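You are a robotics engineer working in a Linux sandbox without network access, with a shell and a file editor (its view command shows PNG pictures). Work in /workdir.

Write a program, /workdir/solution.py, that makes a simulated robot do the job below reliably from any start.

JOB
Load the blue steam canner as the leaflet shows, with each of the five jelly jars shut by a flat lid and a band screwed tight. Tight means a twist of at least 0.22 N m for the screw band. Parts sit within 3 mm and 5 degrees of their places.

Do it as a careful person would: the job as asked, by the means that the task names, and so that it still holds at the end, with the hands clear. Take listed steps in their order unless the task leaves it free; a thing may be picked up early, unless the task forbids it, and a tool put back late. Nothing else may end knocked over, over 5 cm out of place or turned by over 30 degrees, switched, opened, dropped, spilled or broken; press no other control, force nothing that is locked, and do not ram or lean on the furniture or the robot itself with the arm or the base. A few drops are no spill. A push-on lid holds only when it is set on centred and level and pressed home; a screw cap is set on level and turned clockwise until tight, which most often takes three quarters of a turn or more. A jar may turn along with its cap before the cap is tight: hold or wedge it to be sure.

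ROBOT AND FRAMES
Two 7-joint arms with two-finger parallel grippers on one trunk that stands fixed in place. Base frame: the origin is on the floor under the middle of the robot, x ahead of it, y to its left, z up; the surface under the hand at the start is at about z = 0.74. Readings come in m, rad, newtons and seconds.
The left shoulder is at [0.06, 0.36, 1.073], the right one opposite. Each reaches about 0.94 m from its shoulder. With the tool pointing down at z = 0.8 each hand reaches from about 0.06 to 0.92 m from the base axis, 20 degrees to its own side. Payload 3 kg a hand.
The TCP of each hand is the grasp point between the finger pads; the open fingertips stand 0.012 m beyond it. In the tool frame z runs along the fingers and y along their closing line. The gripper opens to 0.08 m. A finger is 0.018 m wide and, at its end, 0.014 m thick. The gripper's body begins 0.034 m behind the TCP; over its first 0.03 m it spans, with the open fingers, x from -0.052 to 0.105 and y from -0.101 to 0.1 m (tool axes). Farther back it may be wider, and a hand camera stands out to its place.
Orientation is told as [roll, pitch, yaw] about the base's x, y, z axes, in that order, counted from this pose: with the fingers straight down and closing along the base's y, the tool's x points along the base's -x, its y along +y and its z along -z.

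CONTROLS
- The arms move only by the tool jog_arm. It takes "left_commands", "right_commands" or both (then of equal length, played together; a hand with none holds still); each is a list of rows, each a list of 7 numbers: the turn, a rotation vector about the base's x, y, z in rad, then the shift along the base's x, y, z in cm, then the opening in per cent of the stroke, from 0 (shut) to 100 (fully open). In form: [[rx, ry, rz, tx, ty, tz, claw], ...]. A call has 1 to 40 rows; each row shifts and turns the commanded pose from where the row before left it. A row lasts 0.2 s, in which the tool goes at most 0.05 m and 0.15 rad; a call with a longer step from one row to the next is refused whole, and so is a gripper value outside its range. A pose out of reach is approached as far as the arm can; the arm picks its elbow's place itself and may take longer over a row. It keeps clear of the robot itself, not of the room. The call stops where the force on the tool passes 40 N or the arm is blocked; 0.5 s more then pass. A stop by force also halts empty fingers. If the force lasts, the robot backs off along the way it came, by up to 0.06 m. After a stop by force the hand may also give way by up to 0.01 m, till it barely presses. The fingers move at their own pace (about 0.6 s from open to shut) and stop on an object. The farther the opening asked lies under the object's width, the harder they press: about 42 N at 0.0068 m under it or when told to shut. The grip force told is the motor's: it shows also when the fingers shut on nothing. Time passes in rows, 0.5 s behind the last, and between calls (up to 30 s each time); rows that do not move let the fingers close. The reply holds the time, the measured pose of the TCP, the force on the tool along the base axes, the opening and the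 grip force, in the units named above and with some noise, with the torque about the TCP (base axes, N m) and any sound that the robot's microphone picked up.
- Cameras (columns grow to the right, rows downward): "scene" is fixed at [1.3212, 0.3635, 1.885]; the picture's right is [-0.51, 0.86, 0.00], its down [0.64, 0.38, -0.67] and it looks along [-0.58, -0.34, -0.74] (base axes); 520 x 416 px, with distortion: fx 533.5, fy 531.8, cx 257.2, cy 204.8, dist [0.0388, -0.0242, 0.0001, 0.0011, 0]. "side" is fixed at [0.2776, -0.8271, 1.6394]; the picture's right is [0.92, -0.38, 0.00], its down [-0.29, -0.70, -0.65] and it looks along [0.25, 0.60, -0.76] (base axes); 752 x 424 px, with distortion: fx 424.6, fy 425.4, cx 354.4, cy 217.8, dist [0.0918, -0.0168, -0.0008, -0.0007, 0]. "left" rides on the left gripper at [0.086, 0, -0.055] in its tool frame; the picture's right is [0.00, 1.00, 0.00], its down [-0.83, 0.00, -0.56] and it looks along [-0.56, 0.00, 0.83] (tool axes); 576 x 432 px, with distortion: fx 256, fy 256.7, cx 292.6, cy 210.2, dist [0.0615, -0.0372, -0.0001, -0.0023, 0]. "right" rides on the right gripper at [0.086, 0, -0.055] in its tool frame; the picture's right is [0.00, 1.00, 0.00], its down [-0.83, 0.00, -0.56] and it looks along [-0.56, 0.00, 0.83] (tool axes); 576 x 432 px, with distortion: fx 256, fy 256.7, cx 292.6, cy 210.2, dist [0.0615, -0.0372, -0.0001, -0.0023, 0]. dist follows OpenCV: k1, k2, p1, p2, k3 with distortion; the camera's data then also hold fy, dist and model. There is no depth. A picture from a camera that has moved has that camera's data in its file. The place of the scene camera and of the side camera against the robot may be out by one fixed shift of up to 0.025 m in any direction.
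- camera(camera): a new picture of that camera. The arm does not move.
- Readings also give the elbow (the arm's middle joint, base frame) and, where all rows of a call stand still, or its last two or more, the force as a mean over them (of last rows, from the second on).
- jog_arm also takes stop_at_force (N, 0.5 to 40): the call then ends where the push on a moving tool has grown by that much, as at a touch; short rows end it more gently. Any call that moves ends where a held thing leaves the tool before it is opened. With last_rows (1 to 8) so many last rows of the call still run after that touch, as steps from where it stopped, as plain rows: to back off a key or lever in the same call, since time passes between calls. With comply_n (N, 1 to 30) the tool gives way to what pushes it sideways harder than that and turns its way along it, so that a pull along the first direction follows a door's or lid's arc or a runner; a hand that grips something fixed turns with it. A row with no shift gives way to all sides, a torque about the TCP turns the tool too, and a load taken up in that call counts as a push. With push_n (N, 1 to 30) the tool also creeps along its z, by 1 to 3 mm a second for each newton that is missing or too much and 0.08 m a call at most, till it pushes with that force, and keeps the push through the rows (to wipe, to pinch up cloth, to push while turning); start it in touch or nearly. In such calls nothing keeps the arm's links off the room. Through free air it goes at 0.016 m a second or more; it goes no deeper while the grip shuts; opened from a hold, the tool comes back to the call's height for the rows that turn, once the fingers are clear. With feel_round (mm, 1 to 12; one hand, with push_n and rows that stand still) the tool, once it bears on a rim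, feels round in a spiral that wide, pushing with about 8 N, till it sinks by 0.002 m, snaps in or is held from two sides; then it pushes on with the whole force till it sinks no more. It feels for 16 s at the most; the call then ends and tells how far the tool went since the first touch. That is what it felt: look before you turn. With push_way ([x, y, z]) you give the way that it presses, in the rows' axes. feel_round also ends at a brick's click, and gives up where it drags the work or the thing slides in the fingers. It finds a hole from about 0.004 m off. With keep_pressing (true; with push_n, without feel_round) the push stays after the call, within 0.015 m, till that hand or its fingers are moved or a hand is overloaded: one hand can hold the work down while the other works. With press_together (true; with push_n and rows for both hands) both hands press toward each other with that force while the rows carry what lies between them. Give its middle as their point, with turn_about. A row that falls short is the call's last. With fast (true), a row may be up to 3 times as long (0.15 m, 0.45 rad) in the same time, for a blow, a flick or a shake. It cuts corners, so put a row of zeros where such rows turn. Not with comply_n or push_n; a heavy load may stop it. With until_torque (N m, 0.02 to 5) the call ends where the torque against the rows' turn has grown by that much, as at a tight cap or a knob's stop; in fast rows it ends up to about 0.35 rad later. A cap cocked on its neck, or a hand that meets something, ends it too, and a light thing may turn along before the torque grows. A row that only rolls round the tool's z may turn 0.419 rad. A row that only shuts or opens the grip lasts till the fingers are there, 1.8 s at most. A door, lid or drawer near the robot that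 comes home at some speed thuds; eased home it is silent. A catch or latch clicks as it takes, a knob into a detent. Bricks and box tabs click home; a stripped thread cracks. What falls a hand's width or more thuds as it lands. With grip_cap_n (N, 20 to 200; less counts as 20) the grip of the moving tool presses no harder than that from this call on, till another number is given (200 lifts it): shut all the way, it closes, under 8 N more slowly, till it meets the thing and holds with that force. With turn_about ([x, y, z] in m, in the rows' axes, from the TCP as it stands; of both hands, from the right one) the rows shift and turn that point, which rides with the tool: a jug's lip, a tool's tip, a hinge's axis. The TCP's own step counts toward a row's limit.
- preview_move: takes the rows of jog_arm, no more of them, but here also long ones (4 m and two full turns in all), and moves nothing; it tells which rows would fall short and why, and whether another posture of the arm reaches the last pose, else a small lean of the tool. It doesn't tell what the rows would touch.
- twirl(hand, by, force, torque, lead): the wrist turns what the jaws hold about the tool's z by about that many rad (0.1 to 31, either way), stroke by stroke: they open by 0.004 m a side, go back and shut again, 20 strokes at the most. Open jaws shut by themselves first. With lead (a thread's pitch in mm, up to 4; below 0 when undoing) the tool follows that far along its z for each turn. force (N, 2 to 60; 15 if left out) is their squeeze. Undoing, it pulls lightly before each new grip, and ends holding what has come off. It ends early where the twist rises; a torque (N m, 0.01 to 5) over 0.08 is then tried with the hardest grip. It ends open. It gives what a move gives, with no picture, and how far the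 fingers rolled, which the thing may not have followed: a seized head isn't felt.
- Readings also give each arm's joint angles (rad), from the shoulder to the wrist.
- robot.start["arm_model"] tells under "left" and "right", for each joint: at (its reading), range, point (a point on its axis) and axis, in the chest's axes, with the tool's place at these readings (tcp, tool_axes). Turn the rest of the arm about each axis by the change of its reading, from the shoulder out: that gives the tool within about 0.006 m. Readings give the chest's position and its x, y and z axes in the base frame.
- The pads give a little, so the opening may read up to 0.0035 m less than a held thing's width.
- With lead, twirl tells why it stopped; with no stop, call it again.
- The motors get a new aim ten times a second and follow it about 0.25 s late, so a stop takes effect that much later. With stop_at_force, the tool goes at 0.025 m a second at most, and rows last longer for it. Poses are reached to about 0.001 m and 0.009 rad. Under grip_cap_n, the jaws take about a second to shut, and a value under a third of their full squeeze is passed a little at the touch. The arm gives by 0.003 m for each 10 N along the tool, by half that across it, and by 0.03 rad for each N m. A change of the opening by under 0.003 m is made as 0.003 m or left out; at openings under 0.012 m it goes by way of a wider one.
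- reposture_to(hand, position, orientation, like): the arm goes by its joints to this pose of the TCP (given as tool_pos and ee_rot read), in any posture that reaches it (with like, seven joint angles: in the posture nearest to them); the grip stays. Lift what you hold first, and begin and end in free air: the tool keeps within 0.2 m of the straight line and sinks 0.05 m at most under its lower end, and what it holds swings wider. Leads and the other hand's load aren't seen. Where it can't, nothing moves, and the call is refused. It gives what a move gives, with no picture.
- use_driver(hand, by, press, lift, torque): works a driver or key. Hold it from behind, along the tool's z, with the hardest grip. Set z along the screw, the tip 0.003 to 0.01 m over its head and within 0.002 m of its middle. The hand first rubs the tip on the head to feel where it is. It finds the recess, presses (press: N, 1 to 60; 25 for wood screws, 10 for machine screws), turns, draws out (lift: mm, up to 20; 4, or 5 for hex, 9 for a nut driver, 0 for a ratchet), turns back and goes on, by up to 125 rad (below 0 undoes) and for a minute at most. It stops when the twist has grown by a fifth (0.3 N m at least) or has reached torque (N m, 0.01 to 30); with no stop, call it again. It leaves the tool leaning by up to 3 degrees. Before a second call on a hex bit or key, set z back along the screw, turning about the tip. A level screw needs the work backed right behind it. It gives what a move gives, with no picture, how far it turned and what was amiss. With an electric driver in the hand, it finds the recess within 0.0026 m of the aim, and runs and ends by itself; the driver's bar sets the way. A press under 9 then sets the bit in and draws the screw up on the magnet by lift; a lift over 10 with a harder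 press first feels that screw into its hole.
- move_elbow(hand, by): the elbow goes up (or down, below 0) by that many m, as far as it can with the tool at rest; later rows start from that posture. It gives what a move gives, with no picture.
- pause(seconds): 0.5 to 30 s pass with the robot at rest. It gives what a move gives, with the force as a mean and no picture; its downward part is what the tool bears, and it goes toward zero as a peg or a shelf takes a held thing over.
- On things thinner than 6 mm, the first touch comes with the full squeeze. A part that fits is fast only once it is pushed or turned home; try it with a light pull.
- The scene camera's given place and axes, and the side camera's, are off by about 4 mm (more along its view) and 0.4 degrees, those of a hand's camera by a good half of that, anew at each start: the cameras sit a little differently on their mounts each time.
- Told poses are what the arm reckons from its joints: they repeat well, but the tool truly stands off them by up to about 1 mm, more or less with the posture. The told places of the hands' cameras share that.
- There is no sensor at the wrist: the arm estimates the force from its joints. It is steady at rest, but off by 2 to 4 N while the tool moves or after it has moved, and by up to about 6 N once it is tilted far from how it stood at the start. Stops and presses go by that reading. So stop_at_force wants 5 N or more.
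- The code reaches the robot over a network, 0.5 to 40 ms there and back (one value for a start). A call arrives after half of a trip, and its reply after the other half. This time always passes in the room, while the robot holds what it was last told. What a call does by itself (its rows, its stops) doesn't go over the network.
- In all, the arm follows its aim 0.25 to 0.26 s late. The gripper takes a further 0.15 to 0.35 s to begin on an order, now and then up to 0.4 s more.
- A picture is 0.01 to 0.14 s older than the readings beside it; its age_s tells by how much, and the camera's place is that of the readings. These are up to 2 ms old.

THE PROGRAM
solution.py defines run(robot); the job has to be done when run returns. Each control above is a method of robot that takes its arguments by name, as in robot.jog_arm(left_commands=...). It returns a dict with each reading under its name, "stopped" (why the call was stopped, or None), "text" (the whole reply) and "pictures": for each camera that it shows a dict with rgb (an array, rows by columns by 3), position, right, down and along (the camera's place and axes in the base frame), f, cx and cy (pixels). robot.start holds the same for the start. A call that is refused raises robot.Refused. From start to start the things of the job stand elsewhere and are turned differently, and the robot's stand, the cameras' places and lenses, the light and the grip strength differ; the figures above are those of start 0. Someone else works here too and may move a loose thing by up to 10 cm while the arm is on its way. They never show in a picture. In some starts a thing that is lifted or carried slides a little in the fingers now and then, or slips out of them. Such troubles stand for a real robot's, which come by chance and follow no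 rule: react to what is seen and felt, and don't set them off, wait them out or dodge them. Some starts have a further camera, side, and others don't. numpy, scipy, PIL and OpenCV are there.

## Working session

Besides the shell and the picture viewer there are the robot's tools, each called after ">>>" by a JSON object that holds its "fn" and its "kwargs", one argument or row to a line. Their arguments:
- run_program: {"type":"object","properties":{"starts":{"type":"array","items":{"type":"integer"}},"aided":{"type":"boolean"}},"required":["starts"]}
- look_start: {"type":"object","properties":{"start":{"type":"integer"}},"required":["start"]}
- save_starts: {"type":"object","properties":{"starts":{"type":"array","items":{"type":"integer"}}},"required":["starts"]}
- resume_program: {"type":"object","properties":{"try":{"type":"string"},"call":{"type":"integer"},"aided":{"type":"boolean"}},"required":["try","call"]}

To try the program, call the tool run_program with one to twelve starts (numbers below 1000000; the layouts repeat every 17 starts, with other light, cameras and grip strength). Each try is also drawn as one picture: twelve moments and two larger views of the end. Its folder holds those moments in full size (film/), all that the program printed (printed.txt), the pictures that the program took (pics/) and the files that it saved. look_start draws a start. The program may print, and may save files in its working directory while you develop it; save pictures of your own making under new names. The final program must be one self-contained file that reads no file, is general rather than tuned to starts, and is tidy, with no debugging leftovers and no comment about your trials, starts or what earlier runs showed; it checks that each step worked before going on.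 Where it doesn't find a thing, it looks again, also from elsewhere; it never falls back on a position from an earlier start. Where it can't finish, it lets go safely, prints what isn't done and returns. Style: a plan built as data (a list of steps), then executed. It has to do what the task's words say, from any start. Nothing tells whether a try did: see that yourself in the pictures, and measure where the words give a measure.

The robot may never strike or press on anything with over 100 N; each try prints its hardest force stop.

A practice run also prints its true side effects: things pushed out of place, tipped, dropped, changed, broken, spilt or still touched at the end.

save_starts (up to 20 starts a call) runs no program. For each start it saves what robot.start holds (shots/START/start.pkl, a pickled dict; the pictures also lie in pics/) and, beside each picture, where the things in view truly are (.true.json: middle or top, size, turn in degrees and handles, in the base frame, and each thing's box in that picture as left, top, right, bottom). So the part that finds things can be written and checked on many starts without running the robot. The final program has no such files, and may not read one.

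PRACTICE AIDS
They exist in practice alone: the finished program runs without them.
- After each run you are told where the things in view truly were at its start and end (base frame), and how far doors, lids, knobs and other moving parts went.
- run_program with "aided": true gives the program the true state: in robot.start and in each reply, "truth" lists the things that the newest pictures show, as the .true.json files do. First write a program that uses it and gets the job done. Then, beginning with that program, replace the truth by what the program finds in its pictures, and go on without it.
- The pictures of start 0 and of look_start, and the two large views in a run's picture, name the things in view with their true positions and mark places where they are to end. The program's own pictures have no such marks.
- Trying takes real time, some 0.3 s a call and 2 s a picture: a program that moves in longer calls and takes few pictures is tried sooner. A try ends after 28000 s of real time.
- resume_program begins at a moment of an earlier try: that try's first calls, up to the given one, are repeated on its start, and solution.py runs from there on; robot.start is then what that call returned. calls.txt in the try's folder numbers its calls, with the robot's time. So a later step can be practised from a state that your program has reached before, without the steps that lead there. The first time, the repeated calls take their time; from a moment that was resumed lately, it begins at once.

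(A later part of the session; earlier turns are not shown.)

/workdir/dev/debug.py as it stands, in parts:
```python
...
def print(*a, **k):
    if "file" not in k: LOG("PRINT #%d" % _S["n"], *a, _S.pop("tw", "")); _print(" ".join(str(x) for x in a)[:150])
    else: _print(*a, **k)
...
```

>>> {"fn": "run_program", "kwargs": {
  "starts": [400,401,402,403,404,405,406,407,408,409,410,411]
}}

```text
start 400: the program ran to its end; ended at 1629 s after 975 calls; force stops 0; side effects: none; picture: runs/062_start400/film.png
truly, at the start (base frame, m): canner pan middle [0.748, 0.064, 0.759], turned -93.0 degrees; jar rack middle [0.753, -0.354, 0.771], turned -173.0 degrees; small jelly jar middle [0.653, 0.488, 0.769], turned -62.0 degrees; flat sealing lid middle [0.504, -0.055, 0.76], turned -87.0 degrees; small jelly jar middle [0.669, 0.378, 0.769], turned -86.0 degrees; flat sealing lid middle [0.506, -0.118, 0.76], turned -87.0 degrees; small jelly jar middle [0.536, 0.387, 0.769], turned 24.0 degrees; flat sealing lid middle [0.509, -0.181, 0.76], turned -87.0 degrees; small jelly jar middle [0.511, 0.194, 0.769], turned -52.0 degrees; flat sealing lid middle [0.512, -0.244, 0.76], turned -87.0 degrees; small jelly jar middle [0.615, 0.238, 0.769], turned -88.0 degrees; flat sealing lid middle [0.515, -0.307, 0.76], turned -87.0 degrees; glass canner dome middle [0.852, 0.404, 0.787], turned 19.0 degrees; dial thermometer middle [0.793, -0.218, 0.763], turned 178.0 degrees; screw band middle [0.588, -0.058, 0.746], turned -89.0 degrees; screw band middle [0.594, -0.166, 0.746], turned -107.0 degrees
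truly, at the end (base frame, m): canner pan middle [0.748, 0.065, 0.759], turned -94.0 degrees; jar rack middle [0.749, 0.066, 0.775], turned 169.0 degrees; small jelly jar middle [0.76, 0.125, 0.784], turned -173.0 degrees; flat sealing lid middle [0.705, 0.024, 0.813], turned 141.0 degrees; small jelly jar middle [0.705, 0.024, 0.784], turned 95.0 degrees; flat sealing lid middle [0.81, 0.074, 0.813], turned -38.0 degrees; small jelly jar middle [0.775, 0.012, 0.784], turned -79.0 degrees; flat sealing lid middle [0.775, 0.012, 0.813], turned -142.0 degrees; small jelly jar middle [0.809, 0.074, 0.784], turned 166.0 degrees; flat sealing lid middle [0.76, 0.125, 0.813], turned -47.0 degrees; small jelly jar middle [0.697, 0.094, 0.784], turned -136.0 degrees; flat sealing lid middle [0.697, 0.094, 0.813], turned 75.0 degrees; glass canner dome middle [0.748, 0.064, 0.815], turned 0.0 degrees; dial thermometer middle [0.748, 0.064, 0.849], turned 170.0 degrees; screw band middle [0.705, 0.024, 0.81], turned -29.0 degrees; screw band middle [0.809, 0.074, 0.81], turned 62.0 degrees
The canner is loaded.

start 401: the program ran to its end; ended at 1498 s after 933 calls; force stops 0; side effects: none; picture: runs/062_start401/film.png
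truly, at the start (base frame, m): canner pan middle [0.613, -0.033, 0.759], turned -88.0 degrees; jar rack middle [0.72, -0.455, 0.771], turned -76.0 degrees; small jelly jar middle [0.461, 0.397, 0.769], turned -19.0 degrees; flat sealing lid middle [0.408, -0.162, 0.76], turned -93.0 degrees; small jelly jar middle [0.457, 0.314, 0.769], turned 116.0 degrees; flat sealing lid middle [0.405, -0.225, 0.76], turned -93.0 degrees; small jelly jar middle [0.468, 0.217, 0.769], turned -97.0 degrees; flat sealing lid middle [0.401, -0.288, 0.76], turned -93.0 degrees; small jelly jar middle [0.44, 0.023, 0.769], turned 175.0 degrees; flat sealing lid middle [0.398, -0.351, 0.76], turned -93.0 degrees; small jelly jar middle [0.631, 0.136, 0.769], turned -73.0 degrees; flat sealing lid middle [0.394, -0.413, 0.76], turned -93.0 degrees; glass canner dome middle [0.648, 0.322, 0.787], turned -106.0 degrees; dial thermometer middle [0.727, -0.341, 0.763], turned 88.0 degrees; screw band middle [0.497, -0.192, 0.746], turned -91.0 degrees; screw band middle [0.495, -0.26, 0.746], turned -90.0 degrees
truly, at the end (base frame, m): canner pan middle [0.613, -0.033, 0.759], turned -88.0 degrees; jar rack middle [0.614, -0.031, 0.775], turned -35.0 degrees; small jelly jar middle [0.578, -0.08, 0.784], turned -120.0 degrees; flat sealing lid middle [0.67, -0.013, 0.813], turned 124.0 degrees; small jelly jar middle [0.557, -0.013, 0.784], turned 142.0 degrees; flat sealing lid middle [0.579, -0.08, 0.813], turned -136.0 degrees; small jelly jar middle [0.671, -0.013, 0.784], turned 155.0 degrees; flat sealing lid middle [0.557, -0.012, 0.813], turned -29.0 degrees; small jelly jar middle [0.613, 0.029, 0.784], turned 168.0 degrees; flat sealing lid middle [0.65, -0.079, 0.813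], turned -135.0 degrees; small jelly jar middle [0.65, -0.079, 0.784], turned -143.0 degrees; flat sealing lid middle [0.613, 0.03, 0.813], turned -102.0 degrees; glass canner dome middle [0.613, -0.032, 0.815], turned -137.0 degrees; dial thermometer middle [0.613, -0.031, 0.849], turned -117.0 degrees; screw band middle [0.578, -0.08, 0.81], turned -100.0 degrees; screw band middle [0.65, -0.079, 0.81], turned -116.0 degrees
The canner is loaded.

start 402: the program ran to its end; ended at 1493 s after 902 calls; force stops 0; side effects: none; picture: runs/062_start402/film.png
truly, at the start (base frame, m): canner pan middle [0.68, 0.057, 0.759], turned -87.0 degrees; jar rack middle [0.715, -0.284, 0.771], turned -86.0 degrees; small jelly jar middle [0.477, 0.345, 0.769], turned 76.0 degrees; flat sealing lid middle [0.473, -0.094, 0.76], turned -90.0 degrees; small jelly jar middle [0.578, 0.404, 0.769], turned -101.0 degrees; flat sealing lid middle [0.473, -0.157, 0.76], turned -90.0 degrees; small jelly jar middle [0.571, 0.332, 0.769], turned 1.0 degrees; flat sealing lid middle [0.473, -0.22, 0.76], turned -90.0 degrees; small jelly jar middle [0.491, 0.144, 0.769], turned -133.0 degrees; flat sealing lid middle [0.473, -0.283, 0.76], turned -90.0 degrees; small jelly jar middle [0.682, 0.244, 0.769], turned 86.0 degrees; flat sealing lid middle [0.473, -0.346, 0.76], turned -90.0 degrees; glass canner dome middle [0.788, 0.462, 0.787], turned 74.0 degrees; dial thermometer middle [0.754, -0.044, 0.763], turned -47.0 degrees; screw band middle [0.507, 0.053, 0.746], turned 176.0 degrees; screw band middle [0.548, -0.167, 0.746], turned -95.0 degrees
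truly, at the end (base frame, m): canner pan middle [0.681, 0.057, 0.759], turned -88.0 degrees; jar rack middle [0.681, 0.058, 0.775], turned -103.0 degrees; small jelly jar middle [0.65, 0.007, 0.784], turned -21.0 degrees; flat sealing lid middle [0.676, 0.116, 0.813], turned -97.0 degrees; small jelly jar middle [0.622, 0.072, 0.784], turned -64.0 degrees; flat sealing lid middle [0.72, 0.013, 0.813], turned -67.0 degrees; small jelly jar middle [0.737, 0.082, 0.784], turned -68.0 degrees; flat sealing lid middle [0.737, 0.082, 0.813], turned 11.0 degrees; small jelly jar middle [0.72, 0.013, 0.784], turned 176.0 degrees; flat sealing lid middle [0.623, 0.072, 0.813], turned -129.0 degrees; small jelly jar middle [0.676, 0.117, 0.784], turned 44.0 degrees; flat sealing lid middle [0.65, 0.007, 0.813], turned -138.0 degrees; glass canner dome middle [0.68, 0.057, 0.815], turned 37.0 degrees; dial thermometer middle [0.68, 0.057, 0.849], turned 97.0 degrees; screw band middle [0.676, 0.117, 0.81], turned -162.0 degrees; screw band middle [0.72, 0.013, 0.81], turned -18.0 degrees
The canner is loaded.

start 403: the program ran to its end; ended at 1723 s after 1075 calls; force stops 0; side effects: none; picture: runs/062_start403/film.png
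truly, at the start (base frame, m): canner pan middle [0.76, -0.14, 0.759], turned -90.0 degrees; jar rack middle [0.871, -0.561, 0.771], turned 162.0 degrees; small jelly jar middle [0.557, 0.311, 0.769], turned 179.0 degrees; flat sealing lid middle [0.543, -0.207, 0.76], turned -89.0 degrees; small jelly jar middle [0.573, 0.181, 0.769], turned -62.0 degrees; flat sealing lid middle [0.544, -0.27, 0.76], turned -89.0 degrees; small jelly jar middle [0.685, 0.014, 0.769], turned -88.0 degrees; flat sealing lid middle [0.546, -0.333, 0.76], turned -89.0 degrees; small jelly jar middle [0.564, -0.054, 0.769], turned -78.0 degrees; flat sealing lid middle [0.547, -0.396, 0.76], turned -89.0 degrees; small jelly jar middle [0.814, 0.013, 0.769], turned -176.0 degrees; flat sealing lid middle [0.548, -0.459, 0.76], turned -89.0 degrees; glass canner dome middle [0.814, 0.219, 0.787], turned -162.0 degrees; dial thermometer middle [0.742, -0.395, 0.763], turned 43.0 degrees; screw band middle [0.631, -0.289, 0.746], turned -95.0 degrees; screw band middle [0.645, -0.36, 0.746], turned -90.0 degrees
truly, at the end (base frame, m): canner pan middle [0.76, -0.14, 0.759], turned -90.0 degrees; jar rack middle [0.76, -0.139, 0.775], turned 2.0 degrees; small jelly jar middle [0.817, -0.156, 0.784], turned -1.0 degrees; flat sealing lid middle [0.794, -0.09, 0.813], turned -152.0 degrees; small jelly jar middle [0.704, -0.159, 0.784], turned 82.0 degrees; flat sealing lid middle [0.762, -0.2, 0.813], turned -132.0 degrees; small jelly jar middle [0.794, -0.09, 0.784], turned 135.0 degrees; flat sealing lid middle [0.723, -0.091, 0.813], turned -118.0 degrees; small jelly jar middle [0.761, -0.2, 0.784], turned 51.0 degrees; flat sealing lid middle [0.703, -0.159, 0.813], turned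 -48.0 degrees; small jelly jar middle [0.723, -0.091, 0.784], turned 106.0 degrees; flat sealing lid middle [0.817, -0.157, 0.813], turned -154.0 degrees; glass canner dome middle [0.76, -0.14, 0.815], turned -149.0 degrees; dial thermometer middle [0.76, -0.14, 0.849], turned 147.0 degrees; screw band middle [0.794, -0.09, 0.81], turned -109.0 degrees; screw band middle [0.761, -0.2, 0.81], turned -42.0 degrees
The canner is loaded.

start 404: the program ran to its end; ended at 1555 s after 877 calls; force stops 0; side effects: none; picture: runs/062_start404/film.png
truly, at the start (base frame, m): canner pan middle [0.591, -0.089, 0.759], turned -90.0 degrees; jar rack middle [0.699, -0.524, 0.771], turned 89.0 degrees; small jelly jar middle [0.422, 0.346, 0.769], turned 20.0 degrees; flat sealing lid middle [0.398, -0.224, 0.76], turned -86.0 degrees; small jelly jar middle [0.43, 0.238, 0.769], turned -150.0 degrees; flat sealing lid middle [0.402, -0.286, 0.76], turned -86.0 degrees; small jelly jar middle [0.402, 0.152, 0.769], turned -85.0 degrees; flat sealing lid middle [0.407, -0.349, 0.76], turned -86.0 degrees; small jelly jar middle [0.407, -0.073, 0.769], turned -86.0 degrees; flat sealing lid middle [0.411, -0.412, 0.76], turned -86.0 degrees; small jelly jar middle [0.631, 0.117, 0.769], turned -1.0 degrees; flat sealing lid middle [0.416, -0.475, 0.76], turned -86.0 degrees; glass canner dome middle [0.634, 0.315, 0.787], turned 161.0 degrees; dial thermometer middle [0.767, -0.162, 0.752], turned 3.0 degrees; screw band middle [0.495, -0.23, 0.746], turned -90.0 degrees; screw band middle [0.577, -0.346, 0.746], turned -120.0 degrees
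truly, at the end (base frame, m): canner pan middle [0.591, -0.089, 0.759], turned -90.0 degrees; jar rack middle [0.591, -0.088, 0.775], turned 128.0 degrees; small jelly jar middle [0.575, -0.147, 0.784], turned -69.0 degrees; flat sealing lid middle [0.64, -0.051, 0.813], turned 141.0 degrees; small jelly jar middle [0.532, -0.091, 0.784], turned 120.0 degrees; flat sealing lid middle [0.575, -0.146, 0.813], turned -133.0 degrees; small jelly jar middle [0.639, -0.052, 0.784], turned -170.0 degrees; flat sealing lid middle [0.533, -0.091, 0.813], turned 154.0 degrees; small jelly jar middle [0.642, -0.121, 0.784], turned -155.0 degrees; flat sealing lid middle [0.571, -0.031, 0.813], turned -104.0 degrees; small jelly jar middle [0.571, -0.031, 0.784], turned -50.0 degrees; flat sealing lid middle [0.642, -0.121, 0.813], turned -117.0 degrees; glass canner dome middle [0.591, -0.09, 0.815], turned 125.0 degrees; dial thermometer middle [0.592, -0.09, 0.849], turned 62.0 degrees; screw band middle [0.575, -0.147, 0.81], turned -79.0 degrees; screw band middle [0.642, -0.121, 0.81], turned -138.0 degrees
thermometer into the dome: the thermometer lay too closely hemmed in and is moved
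The canner is loaded.

start 405: the program ran to its end; ended at 1805 s after 1071 calls; force stops 0; side effects: none; picture: runs/062_start405/film.png
truly, at the start (base frame, m): canner pan middle [0.752, -0.041, 0.759], turned -94.0 degrees; jar rack middle [0.768, -0.485, 0.771], turned 62.0 degrees; small jelly jar middle [0.522, 0.449, 0.769], turned -102.0 degrees; flat sealing lid middle [0.508, -0.198, 0.76], turned -92.0 degrees; small jelly jar middle [0.645, 0.244, 0.769], turned -165.0 degrees; flat sealing lid middle [0.506, -0.261, 0.76], turned -92.0 degrees; small jelly jar middle [0.521, 0.215, 0.769], turned 76.0 degrees; flat sealing lid middle [0.503, -0.324, 0.76], turned -92.0 degrees; small jelly jar middle [0.54, 0.017, 0.769], turned 178.0 degrees; flat sealing lid middle [0.501, -0.387, 0.76], turned -92.0 degrees; small jelly jar middle [0.595, 0.13, 0.769], turned -104.0 degrees; flat sealing lid middle [0.499, -0.45, 0.76], turned -92.0 degrees; glass canner dome middle [0.907, 0.315, 0.787], turned -28.0 degrees; dial thermometer middle [0.891, -0.309, 0.763], turned 133.0 degrees; screw band middle [0.526, -0.113, 0.746], turned -65.0 degrees; screw band middle [0.592, -0.221, 0.746], turned 100.0 degrees
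truly, at the end (base frame, m): canner pan middle [0.751, -0.042, 0.759], turned -93.0 degrees; jar rack middle [0.753, -0.041, 0.775], turned -173.0 degrees; small jelly jar middle [0.794, -0.086, 0.784], turned -119.0 degrees; flat sealing lid middle [0.794, -0.086, 0.813], turned -103.0 degrees; small jelly jar middle [0.746, 0.019, 0.784], turned 170.0 degrees; flat sealing lid middle [0.723, -0.094, 0.813], turned -134.0 degrees; small jelly jar middle [0.693, -0.029, 0.784], turned 111.0 degrees; flat sealing lid middle [0.808, -0.015, 0.813], turned 136.0 degrees; small jelly jar middle [0.807, -0.016, 0.784], turned 127.0 degrees; flat sealing lid middle [0.694, -0.029, 0.813], turned -130.0 degrees; small jelly jar middle [0.723, -0.094, 0.784], turned 11.0 degrees; flat sealing lid middle [0.747, 0.019, 0.813], turned 175.0 degrees; glass canner dome middle [0.752, -0.044, 0.815], turned -98.0 degrees; dial thermometer middle [0.752, -0.044, 0.849], turned 62.0 degrees; screw band middle [0.693, -0.029, 0.81], turned -161.0 degrees; screw band middle [0.723, -0.094, 0.81], turned 122.0 degrees
jar 2 into the rack: the left arm was stopped in row 4 (left hand): the held thing left the tool; the commanded pose is now the measured one
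jar 2 into the rack: the jar isn't where it was
The canner is loaded.

start 406: the program ran to its end; ended at 1824 s after 1058 calls; force stops 0; side effects: none; picture: runs/062_start406/film.png
truly, at the start (base frame, m): canner pan middle [0.694, 0.02, 0.759], turned -90.0 degrees; jar rack middle [0.767, -0.353, 0.771], turned -94.0 degrees; small jelly jar middle [0.634, 0.388, 0.769], turned -103.0 degrees; flat sealing lid middle [0.521, -0.145, 0.76], turned -91.0 degrees; small jelly jar middle [0.533, 0.44, 0.769], turned -13.0 degrees; flat sealing lid middle [0.52, -0.208, 0.76], turned -91.0 degrees; small jelly jar middle [0.613, 0.298, 0.769], turned -24.0 degrees; flat sealing lid middle [0.518, -0.271, 0.76], turned -91.0 degrees; small jelly jar middle [0.51, 0.168, 0.769], turned -70.0 degrees; flat sealing lid middle [0.517, -0.334, 0.76], turned -91.0 degrees; small jelly jar middle [0.597, 0.207, 0.769], turned -158.0 degrees; flat sealing lid middle [0.515, -0.397, 0.76], turned -91.0 degrees; glass canner dome middle [0.872, 0.387, 0.787], turned -70.0 degrees; dial thermometer middle [0.56, -0.044, 0.763], turned 154.0 degrees; screw band middle [0.595, -0.13, 0.746], turned -90.0 degrees; screw band middle [0.595, -0.21, 0.746], turned -90.0 degrees
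truly, at the end (base frame, m): canner pan middle [0.694, 0.021, 0.759], turned -90.0 degrees; jar rack middle [0.694, 0.022, 0.775], turned -117.0 degrees; small jelly jar middle [0.651, -0.021, 0.784], turned 126.0 degrees; flat sealing lid middle [0.65, -0.02, 0.813], turned -163.0 degrees; small jelly jar middle [0.721, -0.033, 0.784], turned -72.0 degrees; flat sealing lid middle [0.721, -0.032, 0.813], turned -90.0 degrees; small jelly jar middle [0.704, 0.082, 0.784], turned -86.0 degrees; flat sealing lid middle [0.754, 0.031, 0.813], turned 147.0 degrees; small jelly jar middle [0.753, 0.032, 0.784], turned -25.0 degrees; flat sealing lid middle [0.64, 0.05, 0.813], turned 89.0 degrees; small jelly jar middle [0.64, 0.05, 0.784], turned 119.0 degrees; flat sealing lid middle [0.705, 0.082, 0.813], turned -119.0 degrees; glass canner dome middle [0.695, 0.021, 0.815], turned -124.0 degrees; dial thermometer middle [0.695, 0.022, 0.849], turned 162.0 degrees; screw band middle [0.704, 0.082, 0.81], turned -53.0 degrees; screw band middle [0.651, -0.021, 0.81], turned -29.0 degrees
jar 4 into the rack: the jar isn't where it was
band 5 on its jar: the hand met something on its way to the band
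band 5 on its jar: the hand met something on its way to the band
The canner is loaded.

start 407: the program ran to its end; ended at 1565 s after 945 calls; force stops 0; side effects: none; picture: runs/062_start407/film.png
truly, at the start (base frame, m): canner pan middle [0.583, -0.022, 0.759], turned -88.0 degrees; jar rack middle [0.653, -0.452, 0.771], turned 178.0 degrees; small jelly jar middle [0.539, 0.27, 0.769], turned 28.0 degrees; flat sealing lid middle [0.401, -0.131, 0.76], turned -89.0 degrees; small jelly jar middle [0.411, 0.297, 0.769], turned -147.0 degrees; flat sealing lid middle [0.402, -0.194, 0.76], turned -89.0 degrees; small jelly jar middle [0.407, 0.165, 0.769], turned -88.0 degrees; flat sealing lid middle [0.404, -0.257, 0.76], turned -89.0 degrees; small jelly jar middle [0.395, -0.022, 0.769], turned 62.0 degrees; flat sealing lid middle [0.405, -0.32, 0.76], turned -89.0 degrees; small jelly jar middle [0.639, 0.156, 0.769], turned -93.0 degrees; flat sealing lid middle [0.406, -0.383, 0.76], turned -89.0 degrees; glass canner dome middle [0.717, 0.355, 0.787], turned -15.0 degrees; dial thermometer middle [0.739, -0.298, 0.763], turned -176.0 degrees; screw band middle [0.495, -0.18, 0.746], turned -90.0 degrees; screw band middle [0.512, -0.248, 0.746], turned -90.0 degrees
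truly, at the end (base frame, m): canner pan middle [0.584, -0.022, 0.759], turned -88.0 degrees; jar rack middle [0.585, -0.022, 0.775], turned -140.0 degrees; small jelly jar middle [0.589, -0.082, 0.784], turned -29.0 degrees; flat sealing lid middle [0.644, -0.037, 0.813], turned -144.0 degrees; small jelly jar middle [0.644, -0.037, 0.784], turned 158.0 degrees; flat sealing lid middle [0.547, 0.025, 0.813], turned -7.0 degrees; small jelly jar middle [0.546, 0.025, 0.784], turned -23.0 degrees; flat sealing lid middle [0.589, -0.081, 0.813], turned -95.0 degrees; small jelly jar middle [0.53, -0.044, 0.784], turned -61.0 degrees; flat sealing lid middle [0.53, -0.044, 0.813], turned 20.0 degrees; small jelly jar middle [0.617, 0.028, 0.784], turned -160.0 degrees; flat sealing lid middle [0.617, 0.027, 0.813], turned -139.0 degrees; glass canner dome middle [0.585, -0.022, 0.815], turned -51.0 degrees; dial thermometer middle [0.585, -0.022, 0.849], turned 88.0 degrees; screw band middle [0.644, -0.037, 0.81], turned -115.0 degrees; screw band middle [0.546, 0.025, 0.81], turned 7.0 degrees
The canner is loaded.

start 408: the program ran to its end; ended at 1396 s after 828 calls; force stops 0; side effects: none; picture: runs/062_start408/film.png
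truly, at the start (base frame, m): canner pan middle [0.608, -0.138, 0.759], turned -89.0 degrees; jar rack middle [0.646, -0.521, 0.771], turned -168.0 degrees; small jelly jar middle [0.412, 0.363, 0.769], turned -88.0 degrees; flat sealing lid middle [0.407, -0.259, 0.76], turned -93.0 degrees; small jelly jar middle [0.399, 0.278, 0.769], turned -5.0 degrees; flat sealing lid middle [0.404, -0.322, 0.76], turned -93.0 degrees; small jelly jar middle [0.462, 0.051, 0.769], turned -67.0 degrees; flat sealing lid middle [0.401, -0.385, 0.76], turned -93.0 degrees; small jelly jar middle [0.422, -0.073, 0.769], turned -3.0 degrees; flat sealing lid middle [0.399, -0.448, 0.76], turned -93.0 degrees; small jelly jar middle [0.538, 0.025, 0.769], turned -93.0 degrees; flat sealing lid middle [0.396, -0.511, 0.76], turned -93.0 degrees; glass canner dome middle [0.65, 0.179, 0.787], turned 5.0 degrees; dial thermometer middle [0.662, -0.328, 0.763], turned 0.0 degrees; screw band middle [0.496, -0.287, 0.746], turned -86.0 degrees; screw band middle [0.502, -0.366, 0.746], turned -88.0 degrees
truly, at the end (base frame, m): canner pan middle [0.609, -0.138, 0.759], turned -89.0 degrees; jar rack middle [0.609, -0.139, 0.775], turned -131.0 degrees; small jelly jar middle [0.621, -0.197, 0.784], turned 15.0 degrees; flat sealing lid middle [0.669, -0.145, 0.813], turned 158.0 degrees; small jelly jar middle [0.558, -0.168, 0.784], turned 180.0 degrees; flat sealing lid middle [0.557, -0.168, 0.813], turned 127.0 degrees; small jelly jar middle [0.565, -0.099, 0.784], turned -102.0 degrees; flat sealing lid middle [0.565, -0.099, 0.813], turned -124.0 degrees; small jelly jar middle [0.67, -0.145, 0.784], turned -95.0 degrees; flat sealing lid middle [0.621, -0.197, 0.813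], turned 64.0 degrees; small jelly jar middle [0.632, -0.084, 0.784], turned -157.0 degrees; flat sealing lid middle [0.633, -0.084, 0.813], turned -153.0 degrees; glass canner dome middle [0.61, -0.14, 0.815], turned -25.0 degrees; dial thermometer middle [0.61, -0.139, 0.849], turned 22.0 degrees; screw band middle [0.67, -0.145, 0.81], turned -77.0 degrees; screw band middle [0.565, -0.099, 0.81], turned -95.0 degrees
The canner is loaded.

start 409: the program ran to its end; ended at 1823 s after 1041 calls; force stops 0; side effects: none; picture: runs/062_start409/film.png
truly, at the start (base frame, m): canner pan middle [0.727, -0.069, 0.759], turned -87.0 degrees; jar rack middle [0.831, -0.478, 0.771], turned -169.0 degrees; small jelly jar middle [0.553, 0.4, 0.769], turned -177.0 degrees; flat sealing lid middle [0.519, -0.249, 0.76], turned -95.0 degrees; small jelly jar middle [0.526, 0.303, 0.769], turned -171.0 degrees; flat sealing lid middle [0.513, -0.311, 0.76], turned -95.0 degrees; small jelly jar middle [0.56, 0.209, 0.769], turned -75.0 degrees; flat sealing lid middle [0.507, -0.374, 0.76], turned -95.0 degrees; small jelly jar middle [0.477, 0.066, 0.769], turned 28.0 degrees; flat sealing lid middle [0.502, -0.437, 0.76], turned -95.0 degrees; small jelly jar middle [0.758, 0.121, 0.769], turned 35.0 degrees; flat sealing lid middle [0.496, -0.5, 0.76], turned -95.0 degrees; glass canner dome middle [0.769, 0.334, 0.787], turned 133.0 degrees; dial thermometer middle [0.6, -0.068, 0.763], turned 175.0 degrees; screw band middle [0.563, -0.128, 0.746], turned -83.0 degrees; screw band middle [0.603, -0.291, 0.746], turned -105.0 degrees
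truly, at the end (base frame, m): canner pan middle [0.728, -0.068, 0.759], turned -87.0 degrees; jar rack middle [0.729, -0.068, 0.775], turned -135.0 degrees; small jelly jar middle [0.675, -0.096, 0.784], turned -70.0 degrees; flat sealing lid middle [0.757, -0.013, 0.813], turned -124.0 degrees; small jelly jar middle [0.738, -0.128, 0.784], turned -158.0 degrees; flat sealing lid middle [0.686, -0.026, 0.813], turned 156.0 degrees; small jelly jar middle [0.756, -0.013, 0.784], turned -12.0 degrees; flat sealing lid middle [0.789, -0.077, 0.813], turned 149.0 degrees; small jelly jar middle [0.789, -0.077, 0.784], turned -157.0 degrees; flat sealing lid middle [0.675, -0.095, 0.813], turned -148.0 degrees; small jelly jar middle [0.686, -0.026, 0.784], turned -11.0 degrees; flat sealing lid middle [0.739, -0.128, 0.813], turned -168.0 degrees; glass canner dome middle [0.728, -0.067, 0.815], turned 102.0 degrees; dial thermometer middle [0.728, -0.066, 0.849], turned 33.0 degrees; screw band middle [0.675, -0.096, 0.81], turned -118.0 degrees; screw band middle [0.756, -0.013, 0.81], turned -93.0 degrees
jar 1 into the rack: the left arm was stopped in row 9 (left hand): the held thing left the tool; the commanded pose is now the measured one
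jar 2 into the rack: the jar isn't where it was
lid 3 on its jar: the right arm was stopped in row 4 (right hand): the held thing left the tool; the commanded pose is now the measured one
The canner is loaded.

start 410: the program ran to its end; ended at 1624 s after 959 calls; force stops 0; side effects: none; picture: runs/062_start410/film.png
truly, at the start (base frame, m): canner pan middle [0.76, -0.04, 0.759], turned -90.0 degrees; jar rack middle [0.817, -0.427, 0.771], turned 87.0 degrees; small jelly jar middle [0.701, 0.328, 0.769], turned 169.0 degrees; flat sealing lid middle [0.573, -0.194, 0.76], turned -90.0 degrees; small jelly jar middle [0.623, 0.308, 0.769], turned -4.0 degrees; flat sealing lid middle [0.573, -0.257, 0.76], turned -90.0 degrees; small jelly jar middle [0.577, 0.139, 0.769], turned -146.0 degrees; flat sealing lid middle [0.573, -0.32, 0.76], turned -90.0 degrees; small jelly jar middle [0.549, 0.005, 0.769], turned 114.0 degrees; flat sealing lid middle [0.573, -0.383, 0.76], turned -90.0 degrees; small jelly jar middle [0.758, 0.189, 0.769], turned -94.0 degrees; flat sealing lid middle [0.573, -0.446, 0.76], turned -90.0 degrees; glass canner dome middle [0.926, 0.303, 0.787], turned 85.0 degrees; dial thermometer middle [0.648, -0.18, 0.752], turned 59.0 degrees; screw band middle [0.593, -0.105, 0.746], turned -92.0 degrees; screw band middle [0.645, -0.26, 0.746], turned -90.0 degrees
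truly, at the end (base frame, m): canner pan middle [0.76, -0.041, 0.759], turned -90.0 degrees; jar rack middle [0.76, -0.04, 0.775], turned -163.0 degrees; small jelly jar middle [0.743, 0.018, 0.784], turned 117.0 degrees; flat sealing lid middle [0.74, -0.095, 0.813], turned -115.0 degrees; small jelly jar middle [0.81, -0.006, 0.784], turned -133.0 degrees; flat sealing lid middle [0.807, -0.075, 0.813], turned -50.0 degrees; small jelly jar middle [0.807, -0.075, 0.784], turned -76.0 degrees; flat sealing lid middle [0.809, -0.005, 0.813], turned -124.0 degrees; small jelly jar middle [0.74, -0.096, 0.784], turned -110.0 degrees; flat sealing lid middle [0.699, -0.038, 0.813], turned -123.0 degrees; small jelly jar middle [0.699, -0.039, 0.784], turned -60.0 degrees; flat sealing lid middle [0.743, 0.019, 0.813], turned -101.0 degrees; glass canner dome middle [0.76, -0.043, 0.815], turned 18.0 degrees; dial thermometer middle [0.76, -0.043, 0.849], turned -72.0 degrees; screw band middle [0.743, 0.018, 0.81], turned -122.0 degrees; screw band middle [0.699, -0.039, 0.81], turned -71.0 degrees
thermometer into the dome: the thermometer lay too closely hemmed in and is moved
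The canner is loaded.

start 411: the program ran to its end; ended at 1606 s after 913 calls; force stops 0; side effects: none; picture: runs/062_start411/film.png
truly, at the start (base frame, m): canner pan middle [0.708, -0.039, 0.759], turned -90.0 degrees; jar rack middle [0.751, -0.399, 0.771], turned -90.0 degrees; small jelly jar middle [0.479, 0.318, 0.769], turned -164.0 degrees; flat sealing lid middle [0.504, -0.137, 0.76], turned -87.0 degrees; small jelly jar middle [0.563, 0.278, 0.769], turned -95.0 degrees; flat sealing lid middle [0.508, -0.2, 0.76], turned -87.0 degrees; small jelly jar middle [0.493, 0.193, 0.769], turned -100.0 degrees; flat sealing lid middle [0.512, -0.263, 0.76], turned -87.0 degrees; small jelly jar middle [0.498, 0.08, 0.769], turned 77.0 degrees; flat sealing lid middle [0.515, -0.326, 0.76], turned -87.0 degrees; small jelly jar middle [0.72, 0.141, 0.769], turned 20.0 degrees; flat sealing lid middle [0.519, -0.389, 0.76], turned -87.0 degrees; glass canner dome middle [0.759, 0.347, 0.787], turned -118.0 degrees; dial thermometer middle [0.835, -0.239, 0.752], turned 141.0 degrees; screw band middle [0.595, -0.18, 0.746], turned -90.0 degrees; screw band middle [0.595, -0.26, 0.746], turned -90.0 degrees
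truly, at the end (base frame, m): canner pan middle [0.708, -0.039, 0.759], turned -90.0 degrees; jar rack middle [0.708, -0.04, 0.775], turned -60.0 degrees; small jelly jar middle [0.768, -0.046, 0.784], turned -140.0 degrees; flat sealing lid middle [0.769, -0.046, 0.813], turned 155.0 degrees; small jelly jar middle [0.72, -0.098, 0.784], turned -170.0 degrees; flat sealing lid middle [0.656, -0.07, 0.813], turned -147.0 degrees; small jelly jar middle [0.732, 0.015, 0.784], turned -139.0 degrees; flat sealing lid middle [0.72, -0.098, 0.813], turned -128.0 degrees; small jelly jar middle [0.656, -0.07, 0.784], turned 54.0 degrees; flat sealing lid middle [0.664, 0.001, 0.813], turned -115.0 degrees; small jelly jar middle [0.664, 0.001, 0.784], turned -38.0 degrees; flat sealing lid middle [0.732, 0.015, 0.813], turned -145.0 degrees; glass canner dome middle [0.707, -0.039, 0.815], turned -148.0 degrees; dial thermometer middle [0.707, -0.039, 0.849], turned -22.0 degrees; screw band middle [0.72, -0.098, 0.81], turned -97.0 degrees; screw band middle [0.664, 0.001, 0.81], turned -92.0 degrees
rack into the pan: the rack isn't where it was
thermometer into the dome: the right arm was stopped in row 5 (right hand): the held thing left the tool; the commanded pose is now the measured one
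The canner is loaded.
```

```bash
cd /workdir; python3 - <<'E'
import cv2,glob,numpy as np
im=cv2.imread('runs/062_start409/film.png'); print(im.shape)
ims=[]
for d in sorted(glob.glob('runs/062_start*')):
    f=sorted(glob.glob(d+'/pics/*.png'))[-1]; im=cv2.imread(f); cv2.putText(im,d[-3:],(5,25),0,.9,(0,255,255),2); ims.append(cv2.resize(im,None,fx=.75,fy=.75,interpolation=cv2.INTER_AREA))
cv2.imwrite('v/ends062.png',np.vstack([np.hstack(ims[i:i+4]) for i in range(0,12,4)]))
E
```

```text
(1000, 1280, 3)
```

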